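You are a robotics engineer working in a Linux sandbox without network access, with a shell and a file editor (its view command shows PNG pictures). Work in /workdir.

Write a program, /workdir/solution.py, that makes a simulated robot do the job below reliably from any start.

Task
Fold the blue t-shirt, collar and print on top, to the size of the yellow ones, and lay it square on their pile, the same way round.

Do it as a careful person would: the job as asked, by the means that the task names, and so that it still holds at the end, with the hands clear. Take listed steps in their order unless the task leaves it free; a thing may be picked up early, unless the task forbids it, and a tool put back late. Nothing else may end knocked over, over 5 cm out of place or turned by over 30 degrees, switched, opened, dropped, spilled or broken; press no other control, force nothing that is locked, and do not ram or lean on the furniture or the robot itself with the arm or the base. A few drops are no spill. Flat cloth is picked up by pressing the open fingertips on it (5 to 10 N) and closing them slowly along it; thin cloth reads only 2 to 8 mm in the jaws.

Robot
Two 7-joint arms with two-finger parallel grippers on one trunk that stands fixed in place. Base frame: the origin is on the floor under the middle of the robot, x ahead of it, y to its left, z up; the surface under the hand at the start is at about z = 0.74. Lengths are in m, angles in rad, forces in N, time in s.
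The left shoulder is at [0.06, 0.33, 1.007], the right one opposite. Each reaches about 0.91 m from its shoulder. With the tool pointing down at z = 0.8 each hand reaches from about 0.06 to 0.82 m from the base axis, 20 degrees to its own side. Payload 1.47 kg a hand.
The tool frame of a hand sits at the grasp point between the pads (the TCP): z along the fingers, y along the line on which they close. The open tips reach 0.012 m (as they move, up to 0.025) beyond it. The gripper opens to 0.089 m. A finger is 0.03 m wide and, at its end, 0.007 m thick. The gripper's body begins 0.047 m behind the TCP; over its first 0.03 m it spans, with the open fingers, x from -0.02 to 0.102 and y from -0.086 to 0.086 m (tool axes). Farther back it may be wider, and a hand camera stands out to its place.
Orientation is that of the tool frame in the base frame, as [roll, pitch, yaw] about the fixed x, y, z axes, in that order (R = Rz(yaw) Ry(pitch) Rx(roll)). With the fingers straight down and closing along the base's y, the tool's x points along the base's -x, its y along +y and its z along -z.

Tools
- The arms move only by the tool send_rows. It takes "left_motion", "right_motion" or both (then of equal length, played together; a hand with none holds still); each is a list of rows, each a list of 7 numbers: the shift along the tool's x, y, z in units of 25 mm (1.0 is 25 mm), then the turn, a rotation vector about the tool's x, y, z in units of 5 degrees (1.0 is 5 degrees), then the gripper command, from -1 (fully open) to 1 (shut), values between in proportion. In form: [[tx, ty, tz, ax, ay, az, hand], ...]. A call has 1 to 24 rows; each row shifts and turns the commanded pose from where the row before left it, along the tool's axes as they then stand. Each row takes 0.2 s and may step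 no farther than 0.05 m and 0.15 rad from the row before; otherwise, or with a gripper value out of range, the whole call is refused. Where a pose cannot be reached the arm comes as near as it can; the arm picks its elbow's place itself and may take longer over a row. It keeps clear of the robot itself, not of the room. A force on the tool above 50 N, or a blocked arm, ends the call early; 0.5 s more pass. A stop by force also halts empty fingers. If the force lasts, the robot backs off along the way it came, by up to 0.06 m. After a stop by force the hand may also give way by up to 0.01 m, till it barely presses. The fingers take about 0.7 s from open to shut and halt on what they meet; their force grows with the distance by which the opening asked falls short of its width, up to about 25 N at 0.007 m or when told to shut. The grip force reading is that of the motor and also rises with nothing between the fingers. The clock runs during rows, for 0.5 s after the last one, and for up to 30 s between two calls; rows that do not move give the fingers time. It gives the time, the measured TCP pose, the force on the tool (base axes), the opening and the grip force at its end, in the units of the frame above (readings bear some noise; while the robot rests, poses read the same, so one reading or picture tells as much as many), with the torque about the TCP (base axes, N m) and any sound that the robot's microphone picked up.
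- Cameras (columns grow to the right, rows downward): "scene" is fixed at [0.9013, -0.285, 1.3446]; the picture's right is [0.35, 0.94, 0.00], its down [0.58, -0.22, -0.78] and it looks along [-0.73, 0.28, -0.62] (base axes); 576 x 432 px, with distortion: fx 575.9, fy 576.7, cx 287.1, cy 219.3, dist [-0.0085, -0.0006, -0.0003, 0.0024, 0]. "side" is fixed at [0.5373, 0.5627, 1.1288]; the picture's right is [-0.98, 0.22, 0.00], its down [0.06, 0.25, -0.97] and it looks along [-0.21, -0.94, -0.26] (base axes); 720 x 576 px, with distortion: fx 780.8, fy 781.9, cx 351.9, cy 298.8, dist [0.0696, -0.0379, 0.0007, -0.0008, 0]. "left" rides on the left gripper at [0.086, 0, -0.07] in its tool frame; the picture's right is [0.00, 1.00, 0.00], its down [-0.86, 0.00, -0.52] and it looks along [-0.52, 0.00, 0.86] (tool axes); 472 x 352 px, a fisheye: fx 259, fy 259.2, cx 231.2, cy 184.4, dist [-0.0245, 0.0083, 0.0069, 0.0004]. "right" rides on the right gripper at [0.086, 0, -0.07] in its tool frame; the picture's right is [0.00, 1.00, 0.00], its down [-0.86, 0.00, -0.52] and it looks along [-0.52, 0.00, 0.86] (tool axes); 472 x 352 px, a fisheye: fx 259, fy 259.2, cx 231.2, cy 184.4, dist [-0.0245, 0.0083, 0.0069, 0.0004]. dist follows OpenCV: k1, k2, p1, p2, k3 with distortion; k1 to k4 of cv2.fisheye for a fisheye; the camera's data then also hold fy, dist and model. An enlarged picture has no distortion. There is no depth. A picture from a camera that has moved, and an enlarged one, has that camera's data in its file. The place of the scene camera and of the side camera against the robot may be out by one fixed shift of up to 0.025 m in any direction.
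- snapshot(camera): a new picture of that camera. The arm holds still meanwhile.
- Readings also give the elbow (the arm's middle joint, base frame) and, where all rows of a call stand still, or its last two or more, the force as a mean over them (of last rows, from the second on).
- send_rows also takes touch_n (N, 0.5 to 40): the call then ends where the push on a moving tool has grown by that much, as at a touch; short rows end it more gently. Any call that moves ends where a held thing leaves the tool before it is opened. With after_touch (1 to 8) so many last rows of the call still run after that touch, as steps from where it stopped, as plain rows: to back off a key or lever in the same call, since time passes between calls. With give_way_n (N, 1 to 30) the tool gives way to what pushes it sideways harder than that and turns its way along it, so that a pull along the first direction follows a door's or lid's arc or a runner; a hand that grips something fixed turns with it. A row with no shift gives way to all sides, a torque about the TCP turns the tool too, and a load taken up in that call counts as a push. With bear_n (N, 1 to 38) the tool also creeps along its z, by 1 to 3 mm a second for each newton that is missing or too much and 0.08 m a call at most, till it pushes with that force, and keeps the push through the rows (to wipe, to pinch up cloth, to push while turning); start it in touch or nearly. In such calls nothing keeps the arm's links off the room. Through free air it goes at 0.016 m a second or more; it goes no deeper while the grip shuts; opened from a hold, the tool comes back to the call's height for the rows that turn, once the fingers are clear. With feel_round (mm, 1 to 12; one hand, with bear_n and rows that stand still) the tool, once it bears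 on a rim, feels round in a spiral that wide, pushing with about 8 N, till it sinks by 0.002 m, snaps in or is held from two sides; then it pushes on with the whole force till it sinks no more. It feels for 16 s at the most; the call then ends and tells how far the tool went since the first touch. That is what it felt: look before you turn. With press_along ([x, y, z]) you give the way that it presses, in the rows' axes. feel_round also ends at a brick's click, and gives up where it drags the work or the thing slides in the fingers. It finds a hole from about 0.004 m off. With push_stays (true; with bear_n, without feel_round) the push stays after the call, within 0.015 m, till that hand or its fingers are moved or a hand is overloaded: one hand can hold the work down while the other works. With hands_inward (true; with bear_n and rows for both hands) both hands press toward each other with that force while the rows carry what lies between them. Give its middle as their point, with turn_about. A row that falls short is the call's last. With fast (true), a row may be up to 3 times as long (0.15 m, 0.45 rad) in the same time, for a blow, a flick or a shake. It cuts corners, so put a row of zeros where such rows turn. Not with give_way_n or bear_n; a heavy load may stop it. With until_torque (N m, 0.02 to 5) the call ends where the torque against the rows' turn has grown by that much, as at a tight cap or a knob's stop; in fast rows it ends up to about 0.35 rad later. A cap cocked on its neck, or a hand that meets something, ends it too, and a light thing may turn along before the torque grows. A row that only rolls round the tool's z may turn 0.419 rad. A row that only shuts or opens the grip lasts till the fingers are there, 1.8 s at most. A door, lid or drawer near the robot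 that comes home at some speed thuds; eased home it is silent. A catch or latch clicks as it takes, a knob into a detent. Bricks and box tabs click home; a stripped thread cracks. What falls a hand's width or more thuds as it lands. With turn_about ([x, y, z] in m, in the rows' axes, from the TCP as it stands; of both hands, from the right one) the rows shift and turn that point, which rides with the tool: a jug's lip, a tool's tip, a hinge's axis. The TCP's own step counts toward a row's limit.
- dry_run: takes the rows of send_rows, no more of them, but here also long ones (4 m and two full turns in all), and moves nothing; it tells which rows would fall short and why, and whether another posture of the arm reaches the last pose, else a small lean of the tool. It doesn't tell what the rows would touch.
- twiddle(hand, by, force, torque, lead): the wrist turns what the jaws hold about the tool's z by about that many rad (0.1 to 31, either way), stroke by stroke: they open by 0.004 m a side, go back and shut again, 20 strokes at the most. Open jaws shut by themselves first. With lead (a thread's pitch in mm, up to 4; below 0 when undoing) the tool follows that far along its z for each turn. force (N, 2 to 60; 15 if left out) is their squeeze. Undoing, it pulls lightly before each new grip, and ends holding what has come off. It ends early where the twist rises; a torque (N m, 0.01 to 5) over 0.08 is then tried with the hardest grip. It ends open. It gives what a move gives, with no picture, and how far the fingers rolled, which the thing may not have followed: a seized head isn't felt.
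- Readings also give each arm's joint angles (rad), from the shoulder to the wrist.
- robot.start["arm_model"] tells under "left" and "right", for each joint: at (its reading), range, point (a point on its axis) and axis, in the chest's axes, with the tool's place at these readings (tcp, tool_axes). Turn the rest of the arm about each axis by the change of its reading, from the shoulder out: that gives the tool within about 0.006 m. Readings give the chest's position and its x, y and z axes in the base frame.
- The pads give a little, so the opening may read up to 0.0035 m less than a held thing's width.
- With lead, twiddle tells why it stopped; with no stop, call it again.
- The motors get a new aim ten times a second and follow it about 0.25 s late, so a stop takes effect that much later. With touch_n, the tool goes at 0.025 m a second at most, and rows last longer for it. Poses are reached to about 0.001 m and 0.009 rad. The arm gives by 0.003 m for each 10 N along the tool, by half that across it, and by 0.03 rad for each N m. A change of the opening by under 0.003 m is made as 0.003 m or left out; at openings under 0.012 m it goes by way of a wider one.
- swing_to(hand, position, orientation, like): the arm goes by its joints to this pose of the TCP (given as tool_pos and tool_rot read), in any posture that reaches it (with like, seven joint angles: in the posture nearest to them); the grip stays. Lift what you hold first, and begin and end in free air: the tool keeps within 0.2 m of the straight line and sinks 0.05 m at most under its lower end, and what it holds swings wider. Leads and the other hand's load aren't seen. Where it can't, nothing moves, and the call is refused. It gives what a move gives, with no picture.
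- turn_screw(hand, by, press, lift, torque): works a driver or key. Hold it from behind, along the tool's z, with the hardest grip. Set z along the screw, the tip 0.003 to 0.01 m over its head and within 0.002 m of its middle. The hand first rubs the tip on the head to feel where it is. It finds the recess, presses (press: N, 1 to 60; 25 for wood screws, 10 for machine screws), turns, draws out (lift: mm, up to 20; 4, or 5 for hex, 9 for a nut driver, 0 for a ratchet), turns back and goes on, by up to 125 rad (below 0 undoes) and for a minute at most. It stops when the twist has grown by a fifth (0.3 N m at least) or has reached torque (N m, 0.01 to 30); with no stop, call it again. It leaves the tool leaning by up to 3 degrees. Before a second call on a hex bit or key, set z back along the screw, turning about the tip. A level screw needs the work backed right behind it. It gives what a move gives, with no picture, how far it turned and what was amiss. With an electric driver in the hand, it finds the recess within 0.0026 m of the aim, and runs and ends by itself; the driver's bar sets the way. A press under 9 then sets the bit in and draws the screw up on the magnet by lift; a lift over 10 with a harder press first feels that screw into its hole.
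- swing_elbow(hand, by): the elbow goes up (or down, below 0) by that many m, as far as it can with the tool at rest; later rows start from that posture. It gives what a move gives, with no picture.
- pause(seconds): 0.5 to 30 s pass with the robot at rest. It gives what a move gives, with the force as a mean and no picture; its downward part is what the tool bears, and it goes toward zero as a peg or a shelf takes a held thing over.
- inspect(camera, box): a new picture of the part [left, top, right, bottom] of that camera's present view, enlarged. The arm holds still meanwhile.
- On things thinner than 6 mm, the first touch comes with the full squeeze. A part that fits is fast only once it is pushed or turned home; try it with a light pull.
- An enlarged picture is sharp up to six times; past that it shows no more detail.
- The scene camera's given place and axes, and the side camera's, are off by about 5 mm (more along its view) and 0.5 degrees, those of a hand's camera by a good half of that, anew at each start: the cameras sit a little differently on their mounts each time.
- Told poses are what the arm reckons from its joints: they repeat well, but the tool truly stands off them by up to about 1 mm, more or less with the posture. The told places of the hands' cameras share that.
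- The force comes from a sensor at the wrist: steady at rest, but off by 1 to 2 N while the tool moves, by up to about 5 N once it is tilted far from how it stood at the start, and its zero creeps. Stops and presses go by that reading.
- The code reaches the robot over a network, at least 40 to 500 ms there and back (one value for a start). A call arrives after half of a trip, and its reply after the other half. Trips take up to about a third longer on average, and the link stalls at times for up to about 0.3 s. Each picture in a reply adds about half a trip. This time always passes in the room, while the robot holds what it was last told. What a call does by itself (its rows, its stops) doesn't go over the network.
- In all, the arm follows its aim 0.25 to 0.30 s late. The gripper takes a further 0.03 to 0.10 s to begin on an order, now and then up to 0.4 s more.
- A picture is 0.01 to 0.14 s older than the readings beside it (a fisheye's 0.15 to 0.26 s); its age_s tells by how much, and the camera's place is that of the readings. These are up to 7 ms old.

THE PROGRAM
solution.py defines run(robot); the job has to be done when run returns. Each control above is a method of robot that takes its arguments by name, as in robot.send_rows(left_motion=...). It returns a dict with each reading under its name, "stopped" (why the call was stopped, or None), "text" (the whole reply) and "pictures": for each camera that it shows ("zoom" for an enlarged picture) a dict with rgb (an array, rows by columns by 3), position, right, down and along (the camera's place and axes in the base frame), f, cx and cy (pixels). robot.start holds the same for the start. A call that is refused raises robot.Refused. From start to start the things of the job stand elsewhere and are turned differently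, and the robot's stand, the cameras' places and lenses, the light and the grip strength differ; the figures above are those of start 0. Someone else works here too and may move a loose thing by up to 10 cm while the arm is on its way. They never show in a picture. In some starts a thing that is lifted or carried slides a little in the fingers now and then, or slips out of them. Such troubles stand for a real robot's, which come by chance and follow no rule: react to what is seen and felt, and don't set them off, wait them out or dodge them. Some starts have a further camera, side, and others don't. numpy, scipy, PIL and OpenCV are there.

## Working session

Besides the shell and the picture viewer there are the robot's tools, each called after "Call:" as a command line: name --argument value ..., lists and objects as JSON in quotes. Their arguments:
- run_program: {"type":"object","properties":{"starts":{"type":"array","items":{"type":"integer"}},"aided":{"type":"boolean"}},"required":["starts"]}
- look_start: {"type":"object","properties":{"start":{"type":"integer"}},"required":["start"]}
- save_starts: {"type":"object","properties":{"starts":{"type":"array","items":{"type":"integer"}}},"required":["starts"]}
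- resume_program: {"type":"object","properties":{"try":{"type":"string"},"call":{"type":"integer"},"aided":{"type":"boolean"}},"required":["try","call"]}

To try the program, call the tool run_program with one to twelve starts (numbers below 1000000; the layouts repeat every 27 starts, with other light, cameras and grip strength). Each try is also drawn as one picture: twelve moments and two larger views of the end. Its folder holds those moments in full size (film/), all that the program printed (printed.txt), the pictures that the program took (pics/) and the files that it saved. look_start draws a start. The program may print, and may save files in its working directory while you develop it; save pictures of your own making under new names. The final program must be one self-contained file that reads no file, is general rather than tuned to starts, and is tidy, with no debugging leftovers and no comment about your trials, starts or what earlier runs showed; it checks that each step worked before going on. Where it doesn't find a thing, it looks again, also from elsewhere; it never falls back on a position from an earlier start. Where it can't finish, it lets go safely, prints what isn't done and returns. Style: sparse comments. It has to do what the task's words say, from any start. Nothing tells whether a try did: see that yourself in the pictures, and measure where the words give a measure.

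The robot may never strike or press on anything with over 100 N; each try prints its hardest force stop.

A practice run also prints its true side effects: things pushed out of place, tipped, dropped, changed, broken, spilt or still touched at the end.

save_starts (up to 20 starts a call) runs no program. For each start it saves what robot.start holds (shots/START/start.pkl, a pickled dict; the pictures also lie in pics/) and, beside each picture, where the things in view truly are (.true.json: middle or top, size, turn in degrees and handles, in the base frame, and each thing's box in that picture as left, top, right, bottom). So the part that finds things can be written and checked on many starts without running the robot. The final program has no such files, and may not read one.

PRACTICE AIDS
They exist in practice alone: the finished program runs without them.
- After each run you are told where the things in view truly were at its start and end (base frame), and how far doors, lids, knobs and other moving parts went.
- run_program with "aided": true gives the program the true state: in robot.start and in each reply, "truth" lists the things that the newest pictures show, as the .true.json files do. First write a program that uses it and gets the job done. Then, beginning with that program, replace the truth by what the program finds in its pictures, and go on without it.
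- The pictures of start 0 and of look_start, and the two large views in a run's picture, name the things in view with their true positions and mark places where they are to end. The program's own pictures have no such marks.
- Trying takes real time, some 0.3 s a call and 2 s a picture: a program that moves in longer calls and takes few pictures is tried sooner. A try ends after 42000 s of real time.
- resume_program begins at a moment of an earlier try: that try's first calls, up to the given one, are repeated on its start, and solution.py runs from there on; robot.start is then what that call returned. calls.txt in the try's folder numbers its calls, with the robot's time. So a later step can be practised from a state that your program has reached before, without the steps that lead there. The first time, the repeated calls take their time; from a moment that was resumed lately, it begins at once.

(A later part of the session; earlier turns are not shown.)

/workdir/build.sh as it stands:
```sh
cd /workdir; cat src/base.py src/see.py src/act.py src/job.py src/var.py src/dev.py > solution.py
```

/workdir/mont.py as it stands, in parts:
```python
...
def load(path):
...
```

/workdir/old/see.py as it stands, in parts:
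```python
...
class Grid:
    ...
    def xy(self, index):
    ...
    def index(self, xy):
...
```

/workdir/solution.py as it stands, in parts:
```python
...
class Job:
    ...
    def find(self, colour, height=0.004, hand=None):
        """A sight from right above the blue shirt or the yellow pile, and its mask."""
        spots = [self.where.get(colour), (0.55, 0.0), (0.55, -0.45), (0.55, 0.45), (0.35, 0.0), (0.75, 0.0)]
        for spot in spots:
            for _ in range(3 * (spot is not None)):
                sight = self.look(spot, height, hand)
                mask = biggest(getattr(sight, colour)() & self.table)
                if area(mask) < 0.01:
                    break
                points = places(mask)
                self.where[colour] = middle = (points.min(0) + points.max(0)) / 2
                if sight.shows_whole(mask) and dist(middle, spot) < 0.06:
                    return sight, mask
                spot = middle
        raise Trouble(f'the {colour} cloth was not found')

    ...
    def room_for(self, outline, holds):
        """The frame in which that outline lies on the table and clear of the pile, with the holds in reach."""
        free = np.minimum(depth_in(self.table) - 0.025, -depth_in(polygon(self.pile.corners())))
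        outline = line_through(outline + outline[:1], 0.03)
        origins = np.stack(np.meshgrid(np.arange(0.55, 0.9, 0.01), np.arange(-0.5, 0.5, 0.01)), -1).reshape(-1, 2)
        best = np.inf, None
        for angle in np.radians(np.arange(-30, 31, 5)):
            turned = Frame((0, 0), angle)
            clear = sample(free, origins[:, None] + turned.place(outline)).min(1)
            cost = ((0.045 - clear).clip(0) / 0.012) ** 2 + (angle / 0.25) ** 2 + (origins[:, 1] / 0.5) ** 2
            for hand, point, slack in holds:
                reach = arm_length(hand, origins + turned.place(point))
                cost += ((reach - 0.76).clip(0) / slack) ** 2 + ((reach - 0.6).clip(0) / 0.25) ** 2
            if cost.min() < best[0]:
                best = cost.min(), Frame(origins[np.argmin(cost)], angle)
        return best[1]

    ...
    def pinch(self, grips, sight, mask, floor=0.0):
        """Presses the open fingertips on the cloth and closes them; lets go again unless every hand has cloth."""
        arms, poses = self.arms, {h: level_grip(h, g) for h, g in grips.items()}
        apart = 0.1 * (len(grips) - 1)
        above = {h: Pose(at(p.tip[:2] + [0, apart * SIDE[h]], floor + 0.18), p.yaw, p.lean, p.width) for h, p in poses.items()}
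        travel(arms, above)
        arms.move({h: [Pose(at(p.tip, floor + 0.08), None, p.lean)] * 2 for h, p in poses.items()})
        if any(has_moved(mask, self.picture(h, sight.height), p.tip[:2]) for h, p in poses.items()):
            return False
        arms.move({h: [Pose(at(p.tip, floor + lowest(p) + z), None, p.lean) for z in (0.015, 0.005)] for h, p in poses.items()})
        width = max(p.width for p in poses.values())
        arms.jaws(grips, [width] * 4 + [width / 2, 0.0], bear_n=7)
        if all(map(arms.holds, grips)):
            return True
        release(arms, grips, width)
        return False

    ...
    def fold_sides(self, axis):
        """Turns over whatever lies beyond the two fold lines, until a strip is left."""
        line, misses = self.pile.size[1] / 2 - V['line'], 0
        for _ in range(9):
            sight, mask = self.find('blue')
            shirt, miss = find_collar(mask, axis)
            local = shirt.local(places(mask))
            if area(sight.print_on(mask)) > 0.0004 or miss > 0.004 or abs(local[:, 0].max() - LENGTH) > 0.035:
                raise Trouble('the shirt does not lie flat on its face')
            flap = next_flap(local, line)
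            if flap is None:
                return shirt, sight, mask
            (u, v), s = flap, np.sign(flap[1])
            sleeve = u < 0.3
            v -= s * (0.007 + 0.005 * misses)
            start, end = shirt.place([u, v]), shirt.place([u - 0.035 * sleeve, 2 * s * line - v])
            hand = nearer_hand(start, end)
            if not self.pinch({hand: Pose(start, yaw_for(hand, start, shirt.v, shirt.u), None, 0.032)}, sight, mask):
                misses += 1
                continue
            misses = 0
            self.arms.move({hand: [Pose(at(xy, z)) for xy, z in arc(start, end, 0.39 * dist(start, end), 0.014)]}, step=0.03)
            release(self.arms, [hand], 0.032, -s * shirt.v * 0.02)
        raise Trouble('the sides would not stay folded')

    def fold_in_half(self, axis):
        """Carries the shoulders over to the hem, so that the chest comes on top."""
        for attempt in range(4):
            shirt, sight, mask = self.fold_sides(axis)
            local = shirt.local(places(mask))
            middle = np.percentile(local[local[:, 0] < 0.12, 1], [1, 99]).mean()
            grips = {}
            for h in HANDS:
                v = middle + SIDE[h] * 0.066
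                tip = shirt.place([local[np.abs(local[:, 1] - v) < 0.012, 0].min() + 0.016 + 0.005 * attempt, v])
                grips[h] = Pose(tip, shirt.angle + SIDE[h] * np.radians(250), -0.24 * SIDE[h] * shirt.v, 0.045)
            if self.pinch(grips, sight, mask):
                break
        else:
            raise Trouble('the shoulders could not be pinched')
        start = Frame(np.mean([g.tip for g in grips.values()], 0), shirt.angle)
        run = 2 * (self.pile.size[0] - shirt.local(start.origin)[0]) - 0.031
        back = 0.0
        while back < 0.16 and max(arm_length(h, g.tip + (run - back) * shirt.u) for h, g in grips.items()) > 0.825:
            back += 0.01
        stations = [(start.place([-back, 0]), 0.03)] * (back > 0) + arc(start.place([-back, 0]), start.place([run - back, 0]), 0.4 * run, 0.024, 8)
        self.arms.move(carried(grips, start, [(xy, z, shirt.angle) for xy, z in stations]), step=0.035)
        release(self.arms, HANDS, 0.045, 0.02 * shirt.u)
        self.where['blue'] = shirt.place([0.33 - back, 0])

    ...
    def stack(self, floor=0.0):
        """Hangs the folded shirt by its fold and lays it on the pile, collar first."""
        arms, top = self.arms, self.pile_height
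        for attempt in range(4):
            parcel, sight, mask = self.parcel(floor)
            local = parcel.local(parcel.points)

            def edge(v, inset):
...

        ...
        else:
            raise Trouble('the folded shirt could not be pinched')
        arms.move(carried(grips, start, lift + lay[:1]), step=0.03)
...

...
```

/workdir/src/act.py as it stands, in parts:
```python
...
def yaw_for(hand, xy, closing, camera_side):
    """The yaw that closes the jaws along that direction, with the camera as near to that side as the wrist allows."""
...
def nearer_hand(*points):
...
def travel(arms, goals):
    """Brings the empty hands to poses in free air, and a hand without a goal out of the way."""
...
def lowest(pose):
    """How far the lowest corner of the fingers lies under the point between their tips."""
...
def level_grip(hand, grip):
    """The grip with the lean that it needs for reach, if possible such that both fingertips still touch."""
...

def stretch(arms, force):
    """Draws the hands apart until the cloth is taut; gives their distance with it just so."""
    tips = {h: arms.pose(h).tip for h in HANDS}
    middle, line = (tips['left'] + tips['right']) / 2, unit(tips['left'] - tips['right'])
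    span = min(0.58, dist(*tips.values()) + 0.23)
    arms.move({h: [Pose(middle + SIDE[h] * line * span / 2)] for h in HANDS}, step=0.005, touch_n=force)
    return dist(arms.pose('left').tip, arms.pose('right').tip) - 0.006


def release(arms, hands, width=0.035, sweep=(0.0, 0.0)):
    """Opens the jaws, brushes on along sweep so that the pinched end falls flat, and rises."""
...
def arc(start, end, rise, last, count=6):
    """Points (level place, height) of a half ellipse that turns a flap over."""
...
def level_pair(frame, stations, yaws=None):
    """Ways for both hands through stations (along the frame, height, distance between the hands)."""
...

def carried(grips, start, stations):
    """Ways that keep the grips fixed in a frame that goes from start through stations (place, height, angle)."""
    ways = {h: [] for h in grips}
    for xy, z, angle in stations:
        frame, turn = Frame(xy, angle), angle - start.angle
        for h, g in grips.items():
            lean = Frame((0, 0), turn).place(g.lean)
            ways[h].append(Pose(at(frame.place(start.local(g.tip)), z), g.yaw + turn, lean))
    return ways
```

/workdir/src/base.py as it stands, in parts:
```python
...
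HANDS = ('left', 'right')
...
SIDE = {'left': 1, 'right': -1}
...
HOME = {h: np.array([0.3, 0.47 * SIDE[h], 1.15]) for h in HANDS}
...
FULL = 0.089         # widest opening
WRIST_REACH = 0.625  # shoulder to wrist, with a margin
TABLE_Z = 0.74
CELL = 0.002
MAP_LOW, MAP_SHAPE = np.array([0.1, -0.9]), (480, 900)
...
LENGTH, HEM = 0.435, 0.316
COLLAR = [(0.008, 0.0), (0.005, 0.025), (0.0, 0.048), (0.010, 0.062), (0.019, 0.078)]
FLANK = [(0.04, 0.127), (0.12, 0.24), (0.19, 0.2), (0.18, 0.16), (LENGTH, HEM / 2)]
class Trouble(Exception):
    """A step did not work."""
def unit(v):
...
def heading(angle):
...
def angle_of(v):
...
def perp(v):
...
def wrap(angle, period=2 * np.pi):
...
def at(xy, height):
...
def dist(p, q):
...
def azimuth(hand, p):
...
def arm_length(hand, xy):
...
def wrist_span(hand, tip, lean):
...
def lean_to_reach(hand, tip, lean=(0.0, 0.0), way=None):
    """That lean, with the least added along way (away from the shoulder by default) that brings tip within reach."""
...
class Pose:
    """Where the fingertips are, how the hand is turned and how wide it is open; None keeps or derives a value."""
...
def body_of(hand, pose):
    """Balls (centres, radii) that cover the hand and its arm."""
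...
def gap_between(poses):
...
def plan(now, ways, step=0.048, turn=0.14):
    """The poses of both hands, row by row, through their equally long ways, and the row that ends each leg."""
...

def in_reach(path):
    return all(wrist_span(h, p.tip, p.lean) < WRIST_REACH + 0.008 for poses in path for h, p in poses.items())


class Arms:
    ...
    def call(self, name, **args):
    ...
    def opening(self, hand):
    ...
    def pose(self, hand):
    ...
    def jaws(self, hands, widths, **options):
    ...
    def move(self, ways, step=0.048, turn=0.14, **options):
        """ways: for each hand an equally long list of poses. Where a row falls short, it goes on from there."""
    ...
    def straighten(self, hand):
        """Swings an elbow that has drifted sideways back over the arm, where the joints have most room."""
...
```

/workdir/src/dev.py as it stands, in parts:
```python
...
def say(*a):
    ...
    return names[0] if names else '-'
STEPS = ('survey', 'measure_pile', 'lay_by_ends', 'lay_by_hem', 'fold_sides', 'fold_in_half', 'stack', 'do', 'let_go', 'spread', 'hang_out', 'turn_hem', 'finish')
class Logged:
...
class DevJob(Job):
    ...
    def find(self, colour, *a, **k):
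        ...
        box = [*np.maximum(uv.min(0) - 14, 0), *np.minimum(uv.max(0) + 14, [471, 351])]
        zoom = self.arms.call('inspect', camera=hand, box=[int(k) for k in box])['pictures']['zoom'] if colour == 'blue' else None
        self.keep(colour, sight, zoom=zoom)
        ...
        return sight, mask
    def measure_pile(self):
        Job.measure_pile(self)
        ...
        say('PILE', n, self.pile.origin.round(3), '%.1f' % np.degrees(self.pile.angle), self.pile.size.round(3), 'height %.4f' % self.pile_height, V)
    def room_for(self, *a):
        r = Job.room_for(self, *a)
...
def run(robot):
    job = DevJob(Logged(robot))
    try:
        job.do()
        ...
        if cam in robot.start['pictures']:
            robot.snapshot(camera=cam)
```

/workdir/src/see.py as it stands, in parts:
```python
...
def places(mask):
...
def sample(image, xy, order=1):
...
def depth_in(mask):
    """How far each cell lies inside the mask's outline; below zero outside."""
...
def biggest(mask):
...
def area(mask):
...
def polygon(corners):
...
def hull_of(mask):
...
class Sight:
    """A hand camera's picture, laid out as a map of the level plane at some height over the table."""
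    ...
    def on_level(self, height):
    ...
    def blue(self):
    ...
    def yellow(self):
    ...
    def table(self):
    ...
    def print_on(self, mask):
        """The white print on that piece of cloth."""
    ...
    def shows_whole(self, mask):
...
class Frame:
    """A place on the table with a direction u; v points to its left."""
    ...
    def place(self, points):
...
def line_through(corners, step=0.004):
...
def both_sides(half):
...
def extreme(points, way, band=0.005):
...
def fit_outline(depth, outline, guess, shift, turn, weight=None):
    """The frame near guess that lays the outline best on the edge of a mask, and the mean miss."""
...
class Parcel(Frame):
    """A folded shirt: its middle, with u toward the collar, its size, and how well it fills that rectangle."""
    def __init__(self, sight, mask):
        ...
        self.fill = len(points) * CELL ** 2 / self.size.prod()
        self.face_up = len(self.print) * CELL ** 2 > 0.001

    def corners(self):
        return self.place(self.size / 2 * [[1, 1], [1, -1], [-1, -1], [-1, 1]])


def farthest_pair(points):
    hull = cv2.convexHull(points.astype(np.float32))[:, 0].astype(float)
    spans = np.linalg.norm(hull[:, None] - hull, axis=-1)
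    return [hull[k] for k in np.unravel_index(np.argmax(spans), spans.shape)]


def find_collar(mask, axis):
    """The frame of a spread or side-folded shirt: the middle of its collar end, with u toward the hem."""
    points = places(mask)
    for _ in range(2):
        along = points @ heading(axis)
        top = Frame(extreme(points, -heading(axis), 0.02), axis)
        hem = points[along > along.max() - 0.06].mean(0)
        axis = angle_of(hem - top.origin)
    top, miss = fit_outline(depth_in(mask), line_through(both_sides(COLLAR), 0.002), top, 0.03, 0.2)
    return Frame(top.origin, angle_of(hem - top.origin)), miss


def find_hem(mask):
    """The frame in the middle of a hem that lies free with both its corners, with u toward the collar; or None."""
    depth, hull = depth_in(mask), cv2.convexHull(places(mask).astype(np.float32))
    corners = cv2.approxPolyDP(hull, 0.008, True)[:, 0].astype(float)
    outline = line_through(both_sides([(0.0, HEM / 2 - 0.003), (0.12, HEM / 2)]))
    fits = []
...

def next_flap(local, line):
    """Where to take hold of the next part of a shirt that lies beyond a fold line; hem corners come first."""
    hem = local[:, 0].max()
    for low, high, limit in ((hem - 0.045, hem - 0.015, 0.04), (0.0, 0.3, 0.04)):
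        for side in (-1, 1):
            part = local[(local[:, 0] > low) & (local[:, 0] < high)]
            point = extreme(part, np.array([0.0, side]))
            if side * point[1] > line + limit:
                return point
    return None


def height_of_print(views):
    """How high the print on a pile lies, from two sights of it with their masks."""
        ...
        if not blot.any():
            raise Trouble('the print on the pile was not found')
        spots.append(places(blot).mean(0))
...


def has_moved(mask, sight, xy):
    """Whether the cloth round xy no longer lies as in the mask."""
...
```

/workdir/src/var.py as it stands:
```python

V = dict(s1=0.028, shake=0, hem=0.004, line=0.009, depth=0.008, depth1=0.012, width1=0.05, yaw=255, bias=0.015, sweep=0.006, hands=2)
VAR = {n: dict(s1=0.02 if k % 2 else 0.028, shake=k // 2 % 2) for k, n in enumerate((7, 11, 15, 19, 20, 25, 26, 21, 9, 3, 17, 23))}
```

View /workdir/v/a.png

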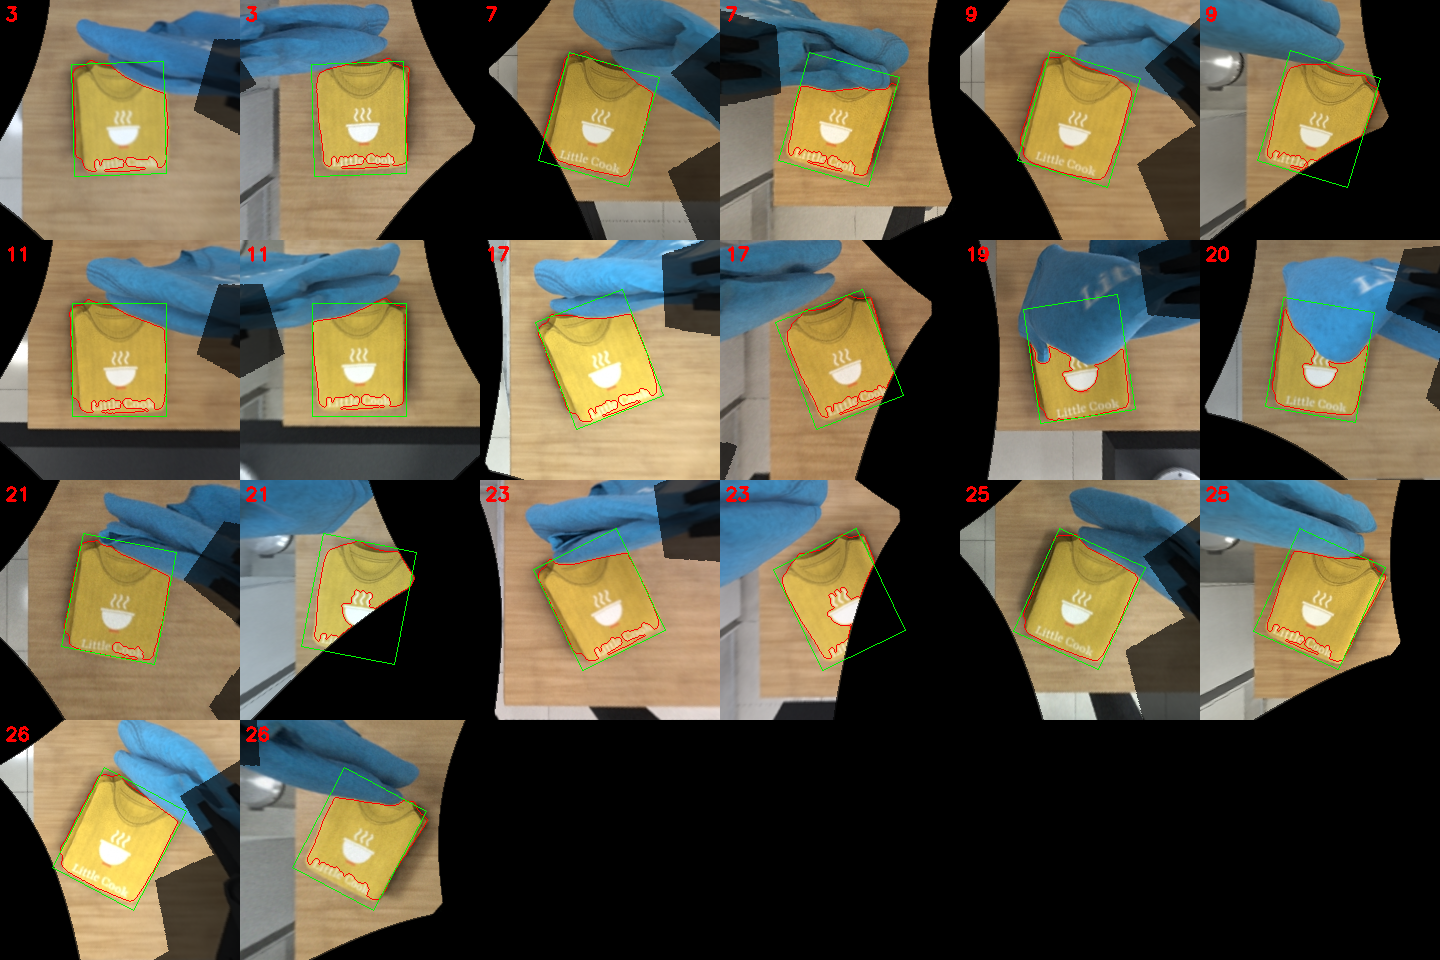

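```bash
cd /workdir && mkdir -p old/r010 && cp src/{base,see,act,job,var,dev}.py old/r010/ && python - <<'E'
import re
def sub(path,a,b):
    s=open(path).read();assert s.count(a)==1,(path,a,s.count(a));open(path,'w').write(s.replace(a,b))
sub('src/base.py',"WRIST_REACH = 0.625  #","WRIST_REACH = 0.638  #")
sub('src/base.py','''def in_reach(path):
    return all(wrist_span(h, p.tip, p.lean) < WRIST_REACH + 0.008 for poses in path for h, p in poses.items())
''','''def can_take(hand, pose):
    centres, radii = body_of(hand, pose)
    over_table = (centres[4:, 2] - radii[4:]).min() > TABLE_Z + 0.005
    return over_table and wrist_span(hand, pose.tip, pose.lean) < WRIST_REACH + 0.005


def feasible(ways, margin=0.01):
    """Whether the hands can go on along these ways from their first poses."""
    parked = {h: Pose(HOME[h] + [0, 0.25 * SIDE[h], 0], SIDE[h] * np.pi, np.zeros(2), 0.0) for h in HANDS}
    path = plan(parked, {h: way[:1] for h, way in ways.items()})[0][-1:]
    path = plan(path[0], ways)[0]
    return all(gap_between(poses) > margin and all(can_take(h, poses[h]) for h in ways) for poses in path)
''')
sub('src/see.py','''def farthest_pair(points):
    hull = cv2.convexHull(points.astype(np.float32))[:, 0].astype(float)
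    spans = np.linalg.norm(hull[:, None] - hull, axis=-1)
    return [hull[k] for k in np.unravel_index(np.argmax(spans), spans.shape)]


def find_collar(mask, axis):
    """The frame of a spread or side-folded shirt: the middle of its collar end, with u toward the hem."""
    points = places(mask)
    for _ in range(2):
        along = points @ heading(axis)
        top = Frame(extreme(points, -heading(axis), 0.02), axis)
        hem = points[along > along.max() - 0.06].mean(0)
        axis = angle_of(hem - top.origin)
    top, miss = fit_outline(depth_in(mask), line_through(both_sides(COLLAR), 0.002), top, 0.03, 0.2)
    return Frame(top.origin, angle_of(hem - top.origin)), miss


def find_hem(mask):
    """The frame in the middle of a hem that lies free with both its corners, with u toward the collar; or None."""
    depth, hull = depth_in(mask), cv2.convexHull(places(mask).astype(np.float32))
    corners = cv2.approxPolyDP(hull, 0.008, True)[:, 0].astype(float)
''','''def corners_of(mask, rounding):
    return cv2.approxPolyDP(cv2.convexHull(places(mask).astype(np.float32)), rounding, True)[:, 0].astype(float)


def pick_ends(mask, turn):
    """Two ends to lay the shirt out by, left one first: in turn the farthest apart, the widest across, a hem's."""
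    corners = corners_of(mask, 0.025 if turn % 3 == 2 else 0.0005)
    pairs = [(p, q) for p in corners for q in corners]
    if turn % 3 == 0:
        pair = max(pairs, key=lambda ends: dist(*ends))
    elif turn % 3 == 1:
        pair = max(pairs, key=lambda ends: ends[0][1] - ends[1][1])
    else:
        depth = depth_in(mask)
        pair = min(zip(corners, np.roll(corners, 1, 0)),
                   key=lambda ends: abs(dist(*ends) - HEM) - 3 * sample(depth, np.linspace(*ends)).min())
    return sorted(pair, key=lambda p: -p[1])


def find_collar(mask, axis):
    """The frame of a spread or side-folded shirt: the middle of its collar end, with u toward the hem."""
    points = places(mask)
    top = Frame(extreme(points, -heading(axis), 0.02), axis)
    top, miss = fit_outline(depth_in(mask), line_through(both_sides(COLLAR), 0.002), top, 0.03, 0.25)
    for _ in range(2):
        shirt = Frame(top.origin, axis)
        u, v = shirt.local(points).T
        low, high = np.percentile(v[u > u.max() - 0.05], [0.5, 99.5])
        middle = (low + high) / 2
        if 0.66 * HEM < high - low < 0.88 * HEM:  # just one corner is turned in
            middle = high - HEM / 2 if middle > 0 else low + HEM / 2
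        axis += np.arctan2(middle, u.max() - 0.025)
    return Frame(top.origin, axis), miss


def find_hem(mask):
    """The frame in the middle of a hem that lies free with both its corners, with u toward the collar; or None."""
    depth, corners = depth_in(mask), corners_of(mask, 0.008)
''')
s=open('src/see.py').read()
a=s.index('def next_flap');b=s.index('def height_of_print')
s=s[:a]+'''def next_flap(local, line):
    """Where to take hold of the next part of a shirt that lies beyond a fold line; hem corners come first."""
    hem = local[:, 0].max()
    for low, high in ((hem - 0.045, hem - 0.015), (0.0, 0.25)):
        for side in (-1, 1):
            point = extreme(local[(local[:, 0] > low) & (local[:, 0] < high)], np.array([0.0, side]))
            if side * point[1] > line + 0.05:
                return point
    return None


'''+s[b:]
open('src/see.py','w').write(s)
sub('src/see.py','''        self.face_up = len(self.print) * CELL ** 2 > 0.001

    def corners(self):
        return self.place(self.size / 2 * [[1, 1], [1, -1], [-1, -1], [-1, 1]])
''','''        self.face_up = len(self.print) * CELL ** 2 > 0.001

    def corners(self):
        return self.place(self.size / 2 * [[1, 1], [1, -1], [-1, -1], [-1, 1]])

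    def is_like(self, other, slack, fill):
        if not self.face_up or self.fill < fill:
            return False
        return np.abs(self.size - other.size).max() < slack and abs(self.local(self.print.mean(0))[1]) < slack

    def lies_on(self, other, slack):
        local = other.local(self.points)
        edges = np.array([local.max(0), -local.min(0)]) + CELL / 2 - other.size / 2
        return np.abs(edges).max() < slack and abs(wrap(self.angle - other.angle)) < 0.13

    def follow(self, sight, mask):
        """Moves this parcel to where a partly hidden view shows it; tells whether it lay elsewhere."""
        known = ndimage.binary_erosion(sight.seen & ~sight.blue(), iterations=7)
        outline = line_through([*self.local(self.corners()), self.size / 2], 0.008) * 0.98
        depth = depth_in(hull_of(mask))
        near, wide = (fit_outline(depth, outline, self, *search, known) for search in ((0.01, 0.05), (0.11, 0.3)))
        if wide[1] > min(0.7 * near[1], 0.0045) or dist(wide[0].origin, self.origin) < 0.015:
            return False
        Frame.__init__(self, wide[0].origin, self.angle + wrap(wide[0].angle - self.angle))
        return True
''')
sub('src/act.py','''def stretch(arms, force):
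    """Draws the hands apart until the cloth is taut; gives their distance with it just so."""
    tips = {h: arms.pose(h).tip for h in HANDS}
    middle, line = (tips['left'] + tips['right']) / 2, unit(tips['left'] - tips['right'])
    span = min(0.58, dist(*tips.values()) + 0.23)
    arms.move({h: [Pose(middle + SIDE[h] * line * span / 2)] for h in HANDS}, step=0.005, touch_n=force)
    return''','''def check_hold(arms, hands):
    if not all(map(arms.holds, hands)):
        raise Trouble('the shirt slipped out of the fingers')


def stretch(arms, widest, force):
    """Draws the hands apart until the cloth is taut; gives their distance with it just so."""
    tips = {h: arms.pose(h).tip for h in HANDS}
    middle, line = (tips['left'] + tips['right']) / 2, unit(tips['left'] - tips['right'])
    arms.move({h: [Pose(middle + SIDE[h] * line * widest / 2)] for h in HANDS}, step=0.008, touch_n=force)
    check_hold(arms, HANDS)
    return''')
s=open('src/act.py').read()
a=s.index('def carried')
s=s[:a]+'''def carried(grips, start, stations):
    """Ways that keep the grips fixed in a frame that goes from start through stations (place, height, angle)."""
    ways = {h: [] for h in grips}
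    for xy, z, angle, *toe in stations:
        frame, turn = Frame(xy, angle), angle - start.angle
        for h, g in grips.items():
            lean = Frame((0, 0), turn).place(g.lean) - sum(toe) * SIDE[h] * frame.v * (len(grips) - 1)
            ways[h].append(Pose(at(frame.place(start.local(g.tip)), z), g.yaw + turn, lean, 0.0))
    return ways


def drawn_in(ways, most):
    """The ways with the hands shifted alike, by no more than most, wherever one of them would be out of reach."""
    for poses in zip(*ways.values()):
        for h, p in zip(ways, poses):
            short = wrist_span(h, p.tip, lean_to_reach(h, p.tip, p.lean)) - WRIST_REACH
            shift = np.clip(short, 0, most) * np.array([*heading(azimuth(h, p.tip)), 0.0])
            for q in poses:
                q.tip = q.tip - shift
    return ways
'''
open('src/act.py','w').write(s)
E
cat > src/job.py <<'E'


# ---------------------------------------------------------------- the job

class Job:
    def __init__(self, robot):
        self.arms = Arms(robot)
        self.table = np.zeros(MAP_SHAPE, bool)
        self.pile = self.pile_height = self.room = None
        self.where = {}

    # -- looking

    def picture(self, hand, height):
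        cam = self.arms.call('snapshot', camera=hand)['pictures'][hand]
        return Sight(cam, self.arms.pose(hand), height)

    def look(self, xy, height=0.004, hand=None, lean=0.3):
        hand = hand or nearer_hand(xy)
        tip = [np.clip(xy[0], 0.35, 0.75) - 0.05, np.clip(xy[1], -0.65, 0.65), 1.16]
        travel(self.arms, {hand: Pose(tip, np.pi * SIDE[hand], (lean, 0), FULL)})
        for h in HANDS:
            self.arms.straighten(h)
        self.arms.call('pause', seconds=0.5)
        return self.picture(hand, height)

    def find(self, colour, height=0.004, hand=None):
        """A sight from right above the blue shirt or the yellow pile, and its mask."""
        spots = [self.where.get(colour), (0.55, 0.0), (0.55, -0.45), (0.55, 0.45), (0.35, 0.0), (0.75, 0.0)]
        for spot in spots:
            for _ in range(3 * (spot is not None)):
                sight = self.look(spot, height, hand)
                mask = biggest(getattr(sight, colour)() & self.table)
                if area(mask) < 0.01:
                    break
                points = places(mask)
                self.where[colour] = middle = (points.min(0) + points.max(0)) / 2
                if sight.shows_whole(mask) and dist(middle, spot) < 0.06:
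                    return sight, mask
                spot = middle
            hand = None
        raise Trouble(f'the {colour} cloth was not found')

    def survey(self):
        wood = np.zeros(MAP_SHAPE, bool)
        for y in (-0.3, 0.3):
            sight = self.look((0.5, y), 0.0, lean=0.42)
            wood |= sight.table()
            for colour in ('blue', 'yellow'):
                mask = biggest(getattr(sight, colour)() & hull_of(wood))
                if area(mask) > 0.01:
                    self.where[colour] = places(mask).mean(0)
        self.table = np.maximum.accumulate(hull_of(wood))
        self.measure_pile()

    def measure_pile(self, hand=None):
        sight, mask = self.find('yellow', self.pile_height or 0.03, hand)
        if self.pile_height is None:
            hand = nearer_hand(self.where['yellow'])
            second = self.look(self.where['yellow'] - [0, 0.16 * SIDE[hand]], sight.height, hand)
            self.pile_height = height_of_print([(sight, mask), (second, biggest(second.yellow() & self.table))]) + 0.006
        sight = sight.on_level(self.pile_height - 0.014)
        pile = Parcel(sight, hull_of(biggest(sight.yellow() & self.table)))
        if not pile.face_up:
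            raise Trouble('the print on the pile was not found')
        self.pile = pile

    def floor_at(self, xy, margin=0.03):
        return self.pile_height if (np.abs(self.pile.local(xy)) < self.pile.size / 2 + margin).all() else 0.0

    def room_for(self, outline, holds, ways):
        """The frame in which that outline lies on the table and clear of the pile, with the holds in reach."""
        free = np.minimum(depth_in(self.table) - 0.025, -depth_in(polygon(self.pile.corners())))
        outline = line_through(outline + outline[:1], 0.03)
        origins = np.stack(np.meshgrid(np.arange(0.55, 0.9, 0.01), np.arange(-0.5, 0.5, 0.01)), -1).reshape(-1, 2)
        angles, costs = np.radians(np.arange(-30, 31, 5)), []
        for angle in angles:
            turned = Frame((0, 0), angle)
            clear = sample(free, origins[:, None] + turned.place(outline)).min(1)
            cost = ((0.045 - clear).clip(0) / 0.012) ** 2 + (angle / 0.25) ** 2 + (origins[:, 1] / 0.5) ** 2
            for hand, point, slack in holds:
                reach = arm_length(hand, origins + turned.place(point))
                cost += ((reach - 0.76).clip(0) / slack) ** 2 + ((reach - 0.6).clip(0) / 0.25) ** 2
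            costs.append(cost)
        for k in np.argsort(costs, axis=None)[:300]:
            room = Frame(origins[k % len(origins)], angles[k // len(origins)])
            if feasible(ways(room), 0.02):
                self.room = room
                return room
        raise Trouble('there is no room to lay the shirt out')

    # -- gripping

    def pinch(self, grips, sight, mask, least=0.0012):
        """Presses the open fingertips on the cloth and closes them; lets go again unless every hand has cloth."""
        arms, poses = self.arms, {h: level_grip(h, g) for h, g in grips.items()}
        floor = max(self.floor_at(g.tip) for g in grips.values())
        apart = 0.1 * (len(grips) - 1)
        travel(arms, {h: Pose(at(p.tip[:2] + [0, apart * SIDE[h]], floor + 0.18), p.yaw, p.lean, p.width) for h, p in poses.items()})
        arms.move({h: [Pose(at(p.tip, floor + 0.08), None, p.lean)] * 2 for h, p in poses.items()})
        if any(has_moved(mask, self.picture(h, sight.height), p.tip[:2]) for h, p in poses.items()):
            return False
        arms.move({h: [Pose(at(p.tip, floor + lowest(p) + z), None, p.lean) for z in (0.016, 0.007)] for h, p in poses.items()})
        width = max(p.width for p in poses.values())
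        arms.jaws(grips, [width] * 4 + [width / 2, 0.0], bear_n=7)
        if all(arms.opening(h) > least for h in grips):
            return True
        release(arms, grips, width)
        return False

    def let_go(self):
        """Lays whatever the hands hold on the free part of the table and opens them."""
        arms = self.arms
        held = {h: p for h, p in arms.poses().items() if arms.holds(h)}
        try:
            if held and self.room:
                shift = self.room.place([-0.06, 0]) - np.mean([p.tip[:2] for p in held.values()], 0)
                ways = {h: [Pose(np.maximum(arms.pose(h).tip, at((-1, -1), 0.3))), Pose(HOME[h] + [0, 0.2 * SIDE[h], 0]), Pose()] for h in HANDS}
                for h, p in held.items():
                    ways[h][1:] = [Pose(at(p.tip[:2] + shift - k * self.room.u, z), None, p.lean) for k, z in ((0.2, 0.3), (0, 0.04))]
                    ways[h][0].lean = p.lean
                arms.move(ways)
                self.where['blue'] = self.room.place([-0.15, 0])
        finally:
            arms.jaws(HANDS, [0.045] * 3)

    # -- the steps

    def lay_by_ends(self, sight, mask, turn, misses):
        """Takes two ends of the shirt, draws them taut and lays it out; tells whether it got hold of them."""
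        arms, longer = self.arms, 0.11 * (turn > 0)

        def laying(room, span=0.42):
            return level_pair(room, [(-0.35 - longer, 0.34 + longer, span), (-0.05, 0.04, span), (0, 0.012, span)])

        outline = both_sides([(0.03, 0.23), (-0.08, 0.22), (-0.27 - longer, 0.17)])
        room = self.room_for(outline, [(h, (0, 0.21 * SIDE[h]), 0.03) for h in HANDS], laying)
        ends = pick_ends(mask, turn)
        line, inset = unit(ends[0] - ends[1]), 0.026 + 0.004 * misses
        grips = {}
        for h, p in zip(HANDS, ends):
            points = places(mask)
            inward = unit(points[np.linalg.norm(points - p, axis=1) < 0.04].mean(0) - p) if turn else -SIDE[h] * line
            grips[h] = Pose(p + inset * inward, yaw_for(h, p, perp(line), SIDE[h] * line), np.zeros(2), 0.04)
        while gap_between({h: level_grip(h, g) for h, g in grips.items()}) < 0.012 and np.linalg.norm(grips['left'].lean) < 0.4:
            for h, g in grips.items():
                g.lean = g.lean - 0.05 * SIDE[h] * line
        if not self.pinch(grips, sight, mask):
            return False
        span = dist(grips['left'].tip, grips['right'].tip) + 0.05 * (turn == 0)
        yaws = {h: g.yaw + room.angle + np.pi / 2 - angle_of(line) for h, g in grips.items()}
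        ways = level_pair(room, [(-0.15, 0.26, span), (-0.23, 0.38 + longer, span)], yaws)
        arms.move({h: [Pose(at(g.tip, 0.08), None, g.lean)] + ways[h] for h, g in grips.items()})
        arms.move(laying(room, stretch(arms, 0.58, 3.5)), step=0.04)
        release(arms, HANDS, 0.04)
        self.where['blue'] = room.place([-0.12, 0])
        return True

    def lay_by_hem(self, sight, mask, hem, misses):
        """Hangs the shirt by its hem, lays it face down and turns the corners in; tells whether it got hold of them."""
        arms = self.arms

        def yaws(room, degrees):
            return {h: room.angle + SIDE[h] * np.radians(degrees) for h in HANDS}

        def laying(room, span=0.3):
            legs = [level_pair(room, [(u, z, span)], yaws(room, yaw)) for u, z, yaw in ((-0.445, 0.46, 90), (-0.05, 0.04, 120), (0, 0.015, 135))]
            return {h: [leg[h][0] for leg in legs] for h in HANDS}

        outline = [(u - 0.39, v - 0.015) for u, v in both_sides(COLLAR[2:3] + FLANK)]
        holds = [(h, (0, 0.16 * SIDE[h]), 0.03) for h in HANDS] + [(h, (0, 0.03 * SIDE[h]), 0.07) for h in HANDS]
        room = self.room_for(outline, holds, laying)
        points = places(mask)
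        points = points[hem.local(points)[:, 0] < 0.1]
        grips = {}
        for h in HANDS:
            out = unit(SIDE[h] * np.sign(hem.v[1]) * hem.v - hem.u)
            tip = extreme(points, out) - (0.008 + 0.004 * misses) * out
            grips[h] = Pose(tip, SIDE[h] * 1.3 + wrap(angle_of(perp(out)) - SIDE[h] * 1.3, np.pi), None, 0.034)
        if not self.pinch(grips, sight, mask):
            return False
        ways = level_pair(room, [(-0.22, 0.36, 0.28), (-0.22, 0.48, 0.28)], yaws(room, 90))
        arms.move({h: [Pose(at(g.tip + 0.04 * hem.u, 0.12))] + ways[h] for h, g in grips.items()})
        span = stretch(arms, HEM + 0.05, 2.5)
        ways = laying(room, span)
        arms.move({h: way[:1] for h, way in ways.items()}, step=0.025)
        arms.move({h: way[1:] for h, way in ways.items()}, step=0.04)
        for h in ('right', 'left'):
            s = SIDE[h]
            start, end = arms.pose(h).tip[:2], room.place([0, s * (self.pile.size[1] - span / 2 + V['hem'])])
            way = [Pose(at(xy, z + 0.006), yaws(room, 150 + 15 * k)[h]) for k, (xy, z) in enumerate(arc(start, end, 0.045, 0.008))]
            turned = feasible({h: way})
            if turned:
                arms.move({h: way}, step=0.03)
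            release(arms, [h], 0.035, 0.012 * unit(room.u + (-s if turned else s) * room.v))
            if h == 'right':
                arms.move({h: [Pose(at(room.place([-0.25, -0.45]), 0.35))]})
        self.where['blue'] = room.place([-0.18, 0])
        return True

    def spread(self, turn):
        """Lays the shirt out, as often as it takes, until it can be laid on its face by the hem."""
        misses = 0
        for turn_limit in [turn + 6] * 12:
            sight, mask = self.find('blue')
            hem = find_hem(mask)
            if hem and self.lay_by_hem(sight, mask, hem, misses):
                return
            if not hem and self.lay_by_ends(sight, mask, turn, misses):
                turn, misses = turn + 1, 0
            elif misses < 3:
                misses += 1
            else:
                turn, misses = turn + 1, 0
            if turn > turn_limit:
                break
        raise Trouble('the shirt could not be spread')

    def fold_sides(self):
        """Turns over whatever lies beyond the two fold lines, until a strip is left."""
        line, misses = self.pile.size[1] / 2 - V['line'], 0
        for _ in range(10):
            sight, mask = self.find('blue')
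            shirt, miss = find_collar(mask, self.room.angle)
            local = shirt.local(places(mask))
            if area(sight.print_on(mask)) > 0.0004 or miss > 0.004 or abs(local[:, 0].max() - LENGTH) > 0.035:
                raise Trouble('the shirt does not lie flat on its face')
            flap = next_flap(local, line)
            if flap is None:
                return shirt, sight, mask
            (u, v), s = flap, np.sign(flap[1])
            shift = np.interp(abs(v), [0.19, 0.225], [0.0, V['shift']])
            v -= s * (0.009 + 0.005 * misses)
            across = line if u < 0.3 else self.pile.size[1] / 2
            start, end = shirt.place([u, v]), shirt.place([u + shift, 2 * s * across - v])
            hand = nearer_hand(start, end)
            if not self.pinch({hand: Pose(start, yaw_for(hand, start, shirt.v, shirt.u), None, 0.032)}, sight, mask):
                misses += 1
                continue
            misses = 0
            self.arms.move({hand: [Pose(at(xy, z)) for xy, z in arc(start, end, V['rise'] * dist(start, end), 0.014)]}, step=0.03)
            release(self.arms, [hand], 0.032, -s * shirt.v * 0.02)
        raise Trouble('the sides would not stay folded')

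    def fold_in_half(self):
        """Carries the shoulders over to the hem, so that the chest comes on top."""
        for attempt in range(4):
            shirt, sight, mask = self.fold_sides()
            local = shirt.local(places(mask))
            low, high = np.percentile(local[local[:, 0] < 0.06, 1], [0.5, 99.5])
            grips = {}
            for h in HANDS:
                v = (low + high) / 2 + SIDE[h] * np.clip((high - low) / 2 - 0.018, 0.056, 0.066)
                tip = shirt.place([local[np.abs(local[:, 1] - v) < 0.012, 0].min() + 0.016 + 0.005 * attempt, v])
                grips[h] = Pose(tip, shirt.angle + SIDE[h] * np.radians(250), -0.24 * SIDE[h] * shirt.v, 0.045)
            if self.pinch(grips, sight, mask):
                break
        else:
            raise Trouble('the shoulders could not be pinched')
        start = Frame(np.mean([g.tip for g in grips.values()], 0), shirt.angle)
        run = 2 * (self.pile.size[0] - shirt.local(start.origin)[0]) - 0.031
        back = 0.0
        while back < 0.16 and max(arm_length(h, g.tip + (run - back) * shirt.u) for h, g in grips.items()) > 0.835:
            back += 0.01
        stations = [(start.place([-back, 0]), 0.03)] * (back > 0) + arc(start.place([-back, 0]), start.place([run - back, 0]), 0.4 * run, 0.024, 8)
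        self.arms.move(carried(grips, start, [(xy, z, shirt.angle) for xy, z in stations]), step=0.035)
        check_hold(self.arms, HANDS)
        release(self.arms, HANDS, 0.045, 0.02 * shirt.u)
        self.where['blue'] = shirt.place([0.33 - back, 0])

    def parcel(self, hand):
        sight, mask = self.find('blue', self.floor_at(self.where['blue'], 0.0) + 0.014, hand)
        return Parcel(sight, mask), sight, mask

    def onto_pile(self, parcel, grips):
        """Ways that hang the parcel over the far edge of the pile, and ways that lay it down from there."""
        start = Frame(np.mean([g.tip for g in grips.values()], 0), parcel.angle)
        u, v = parcel.local(start.origin)
        hang, angle = parcel.size[0] / 2 - u, parcel.angle + wrap(self.pile.angle - parcel.angle)
        floor, top, toe = self.floor_at(parcel.origin, 0.0), self.pile_height, V['toe']
        lift = [(start.place([k, 0]), z, start.angle, toe * t) for k, z, t in ((0, floor + 0.04, 0), (0.05, floor + 0.15, 0.6), (0.12, top + hang + 0.04, 1))]
        lay = [(self.pile.place([u + V['bias'] + k, v]), top + z, angle, toe * t) for k, z, t in
               ((hang - 0.005, hang + 0.035, 1), (hang - 0.005, hang, 1), (hang - 0.035, hang - 0.017, 1), (0.03, 0.04, 0.3), (0, 0.011, 0))]
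        return drawn_in(carried(grips, start, lift + lay), 0.025)

    def stack(self, eye):
        """Hangs the folded shirt by its fold and lays it on the pile, collar first."""
        arms, hand = self.arms, nearer_hand(self.pile.origin)
        for attempt in range(4):
            parcel, sight, mask = self.parcel(eye)
            if not parcel.is_like(self.pile, 0.06, 0.75):
                raise Trouble('the shirt is not folded to the size of the others')
            local = parcel.local(parcel.points)
            low, high = np.percentile(local[local[:, 0] < -0.06, 1], [0.5, 99.5])

            def edge(k, inset):
                v = (low + high) / 2 + k * ((high - low) / 2 - V['corner'])
                return parcel.place([local[np.abs(local[:, 1] - v) < 0.012, 0].min() + inset + 0.004 * attempt, v])

            grips = {h: Pose(edge(SIDE[h], 0.009), parcel.angle + SIDE[h] * np.radians(255), -0.24 * SIDE[h] * parcel.v, 0.05) for h in HANDS}
            if not feasible(self.onto_pile(parcel, grips)):
                grips = {hand: Pose(edge(0, 0.012), yaw_for(hand, parcel.origin, parcel.u, SIDE[hand] * parcel.v), (0, 0), 0.05)}
            if self.pinch(grips, sight, mask, 0.0012 + 0.0033 * (attempt < 2)):
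                break
        else:
            raise Trouble('the folded shirt could not be pinched')
        arms.move({h: way[:4] for h, way in self.onto_pile(parcel, grips).items()}, step=0.03)
        for _ in range(3):
            check_hold(arms, grips)
            sight = self.picture(hand, self.pile_height - 0.006)
            if not self.pile.follow(sight, biggest(sight.yellow() & self.table)):
                break
            arms.move({h: way[3:4] for h, way in self.onto_pile(parcel, grips).items()}, step=0.03)
        arms.move({h: way[4:] for h, way in self.onto_pile(parcel, grips).items()}, step=0.025)
        release(arms, grips, 0.05, -0.006 * self.pile.u)
        self.where['blue'] = self.where['yellow'] = self.pile.origin

    def do(self):
        self.survey()
        self.spread(0)
        self.fold_in_half()
        eye = nearer_hand(self.pile.origin, self.where['blue'])
        self.measure_pile(eye)
        self.stack(eye)
        parcel = self.parcel(eye)[0]
        say('FINAL', parcel.size.round(3), self.pile.size.round(3), parcel.is_like(self.pile, 0.022, 0.83), parcel.lies_on(self.pile, 0.02))
        travel(self.arms, {})
E
cat > mkvar.py <<'E'
# writes src/var.py from a dict start -> variant; starts are told apart by the scene camera's place
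import pickle
def write(default,var):
    key=lambda s: tuple(round(float(x),4) for x in pickle.load(open(f'/workdir/shots/{s}/start.pkl','rb'))['pictures']['scene']['position'])
    open('/workdir/src/var.py','w').write('\n\nV = %r\nVAR = %r\n'%(default,{key(s):v for s,v in var.items()}))
E
python - <<'E'
s=open('/workdir/src/dev.py').read()
a=s.index('    def measure_pile(self):');b=s.index('    def room_for')
s=s[:a]+'''    def measure_pile(self, *a):
        Job.measure_pile(self, *a)
        say('PILE', self.pile.origin.round(3), '%.1f' % np.degrees(self.pile.angle), self.pile.size.round(3), 'height %.4f' % self.pile_height)
'''+s[b:]
s=s.replace("    job = DevJob(Logged(robot))\n","    V.update(VAR.get(tuple(round(float(x), 4) for x in robot.start['pictures']['scene']['position']), {}))\n    say('VAR', V)\n    job = DevJob(Logged(robot))\n")
s=s.replace("'let_go', 'spread',","'let_go', 'spread', 'settle',")
open('/workdir/src/dev.py','w').write(s)
E
```

```text
(no output)
```

Call:
save_starts --starts '[46,73,47,74,61,42,48,63,54,66,44,50]'

```text
shots/46: start.pkl, pics/000_scene.true.json, pics/000_right.true.json, pics/000_left.true.json, pics/000_side.true.json
shots/73: start.pkl, pics/000_scene.true.json, pics/000_right.true.json, pics/000_left.true.json, pics/000_side.true.json
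shots/47: start.pkl, pics/000_scene.true.json, pics/000_right.true.json, pics/000_left.true.json, pics/000_side.true.json
shots/74: start.pkl, pics/000_scene.true.json, pics/000_right.true.json, pics/000_left.true.json, pics/000_side.true.json
shots/61: start.pkl, pics/000_scene.true.json, pics/000_right.true.json, pics/000_left.true.json, pics/000_side.true.json
shots/42: start.pkl, pics/000_scene.true.json, pics/000_right.true.json, pics/000_left.true.json, pics/000_side.true.json
shots/48: start.pkl, pics/000_scene.true.json, pics/000_right.true.json, pics/000_left.true.json, pics/000_side.true.json
shots/63: start.pkl, pics/000_scene.true.json, pics/000_right.true.json, pics/000_left.true.json, pics/000_side.true.json
shots/54: start.pkl, pics/000_scene.true.json, pics/000_right.true.json, pics/000_left.true.json, pics/000_side.true.json
shots/66: start.pkl, pics/000_scene.true.json, pics/000_right.true.json, pics/000_left.true.json, pics/000_side.true.json
shots/44: start.pkl, pics/000_scene.true.json, pics/000_right.true.json, pics/000_left.true.json, pics/000_side.true.json
shots/50: start.pkl, pics/000_scene.true.json, pics/000_right.true.json, pics/000_left.true.json, pics/000_side.true.json
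```

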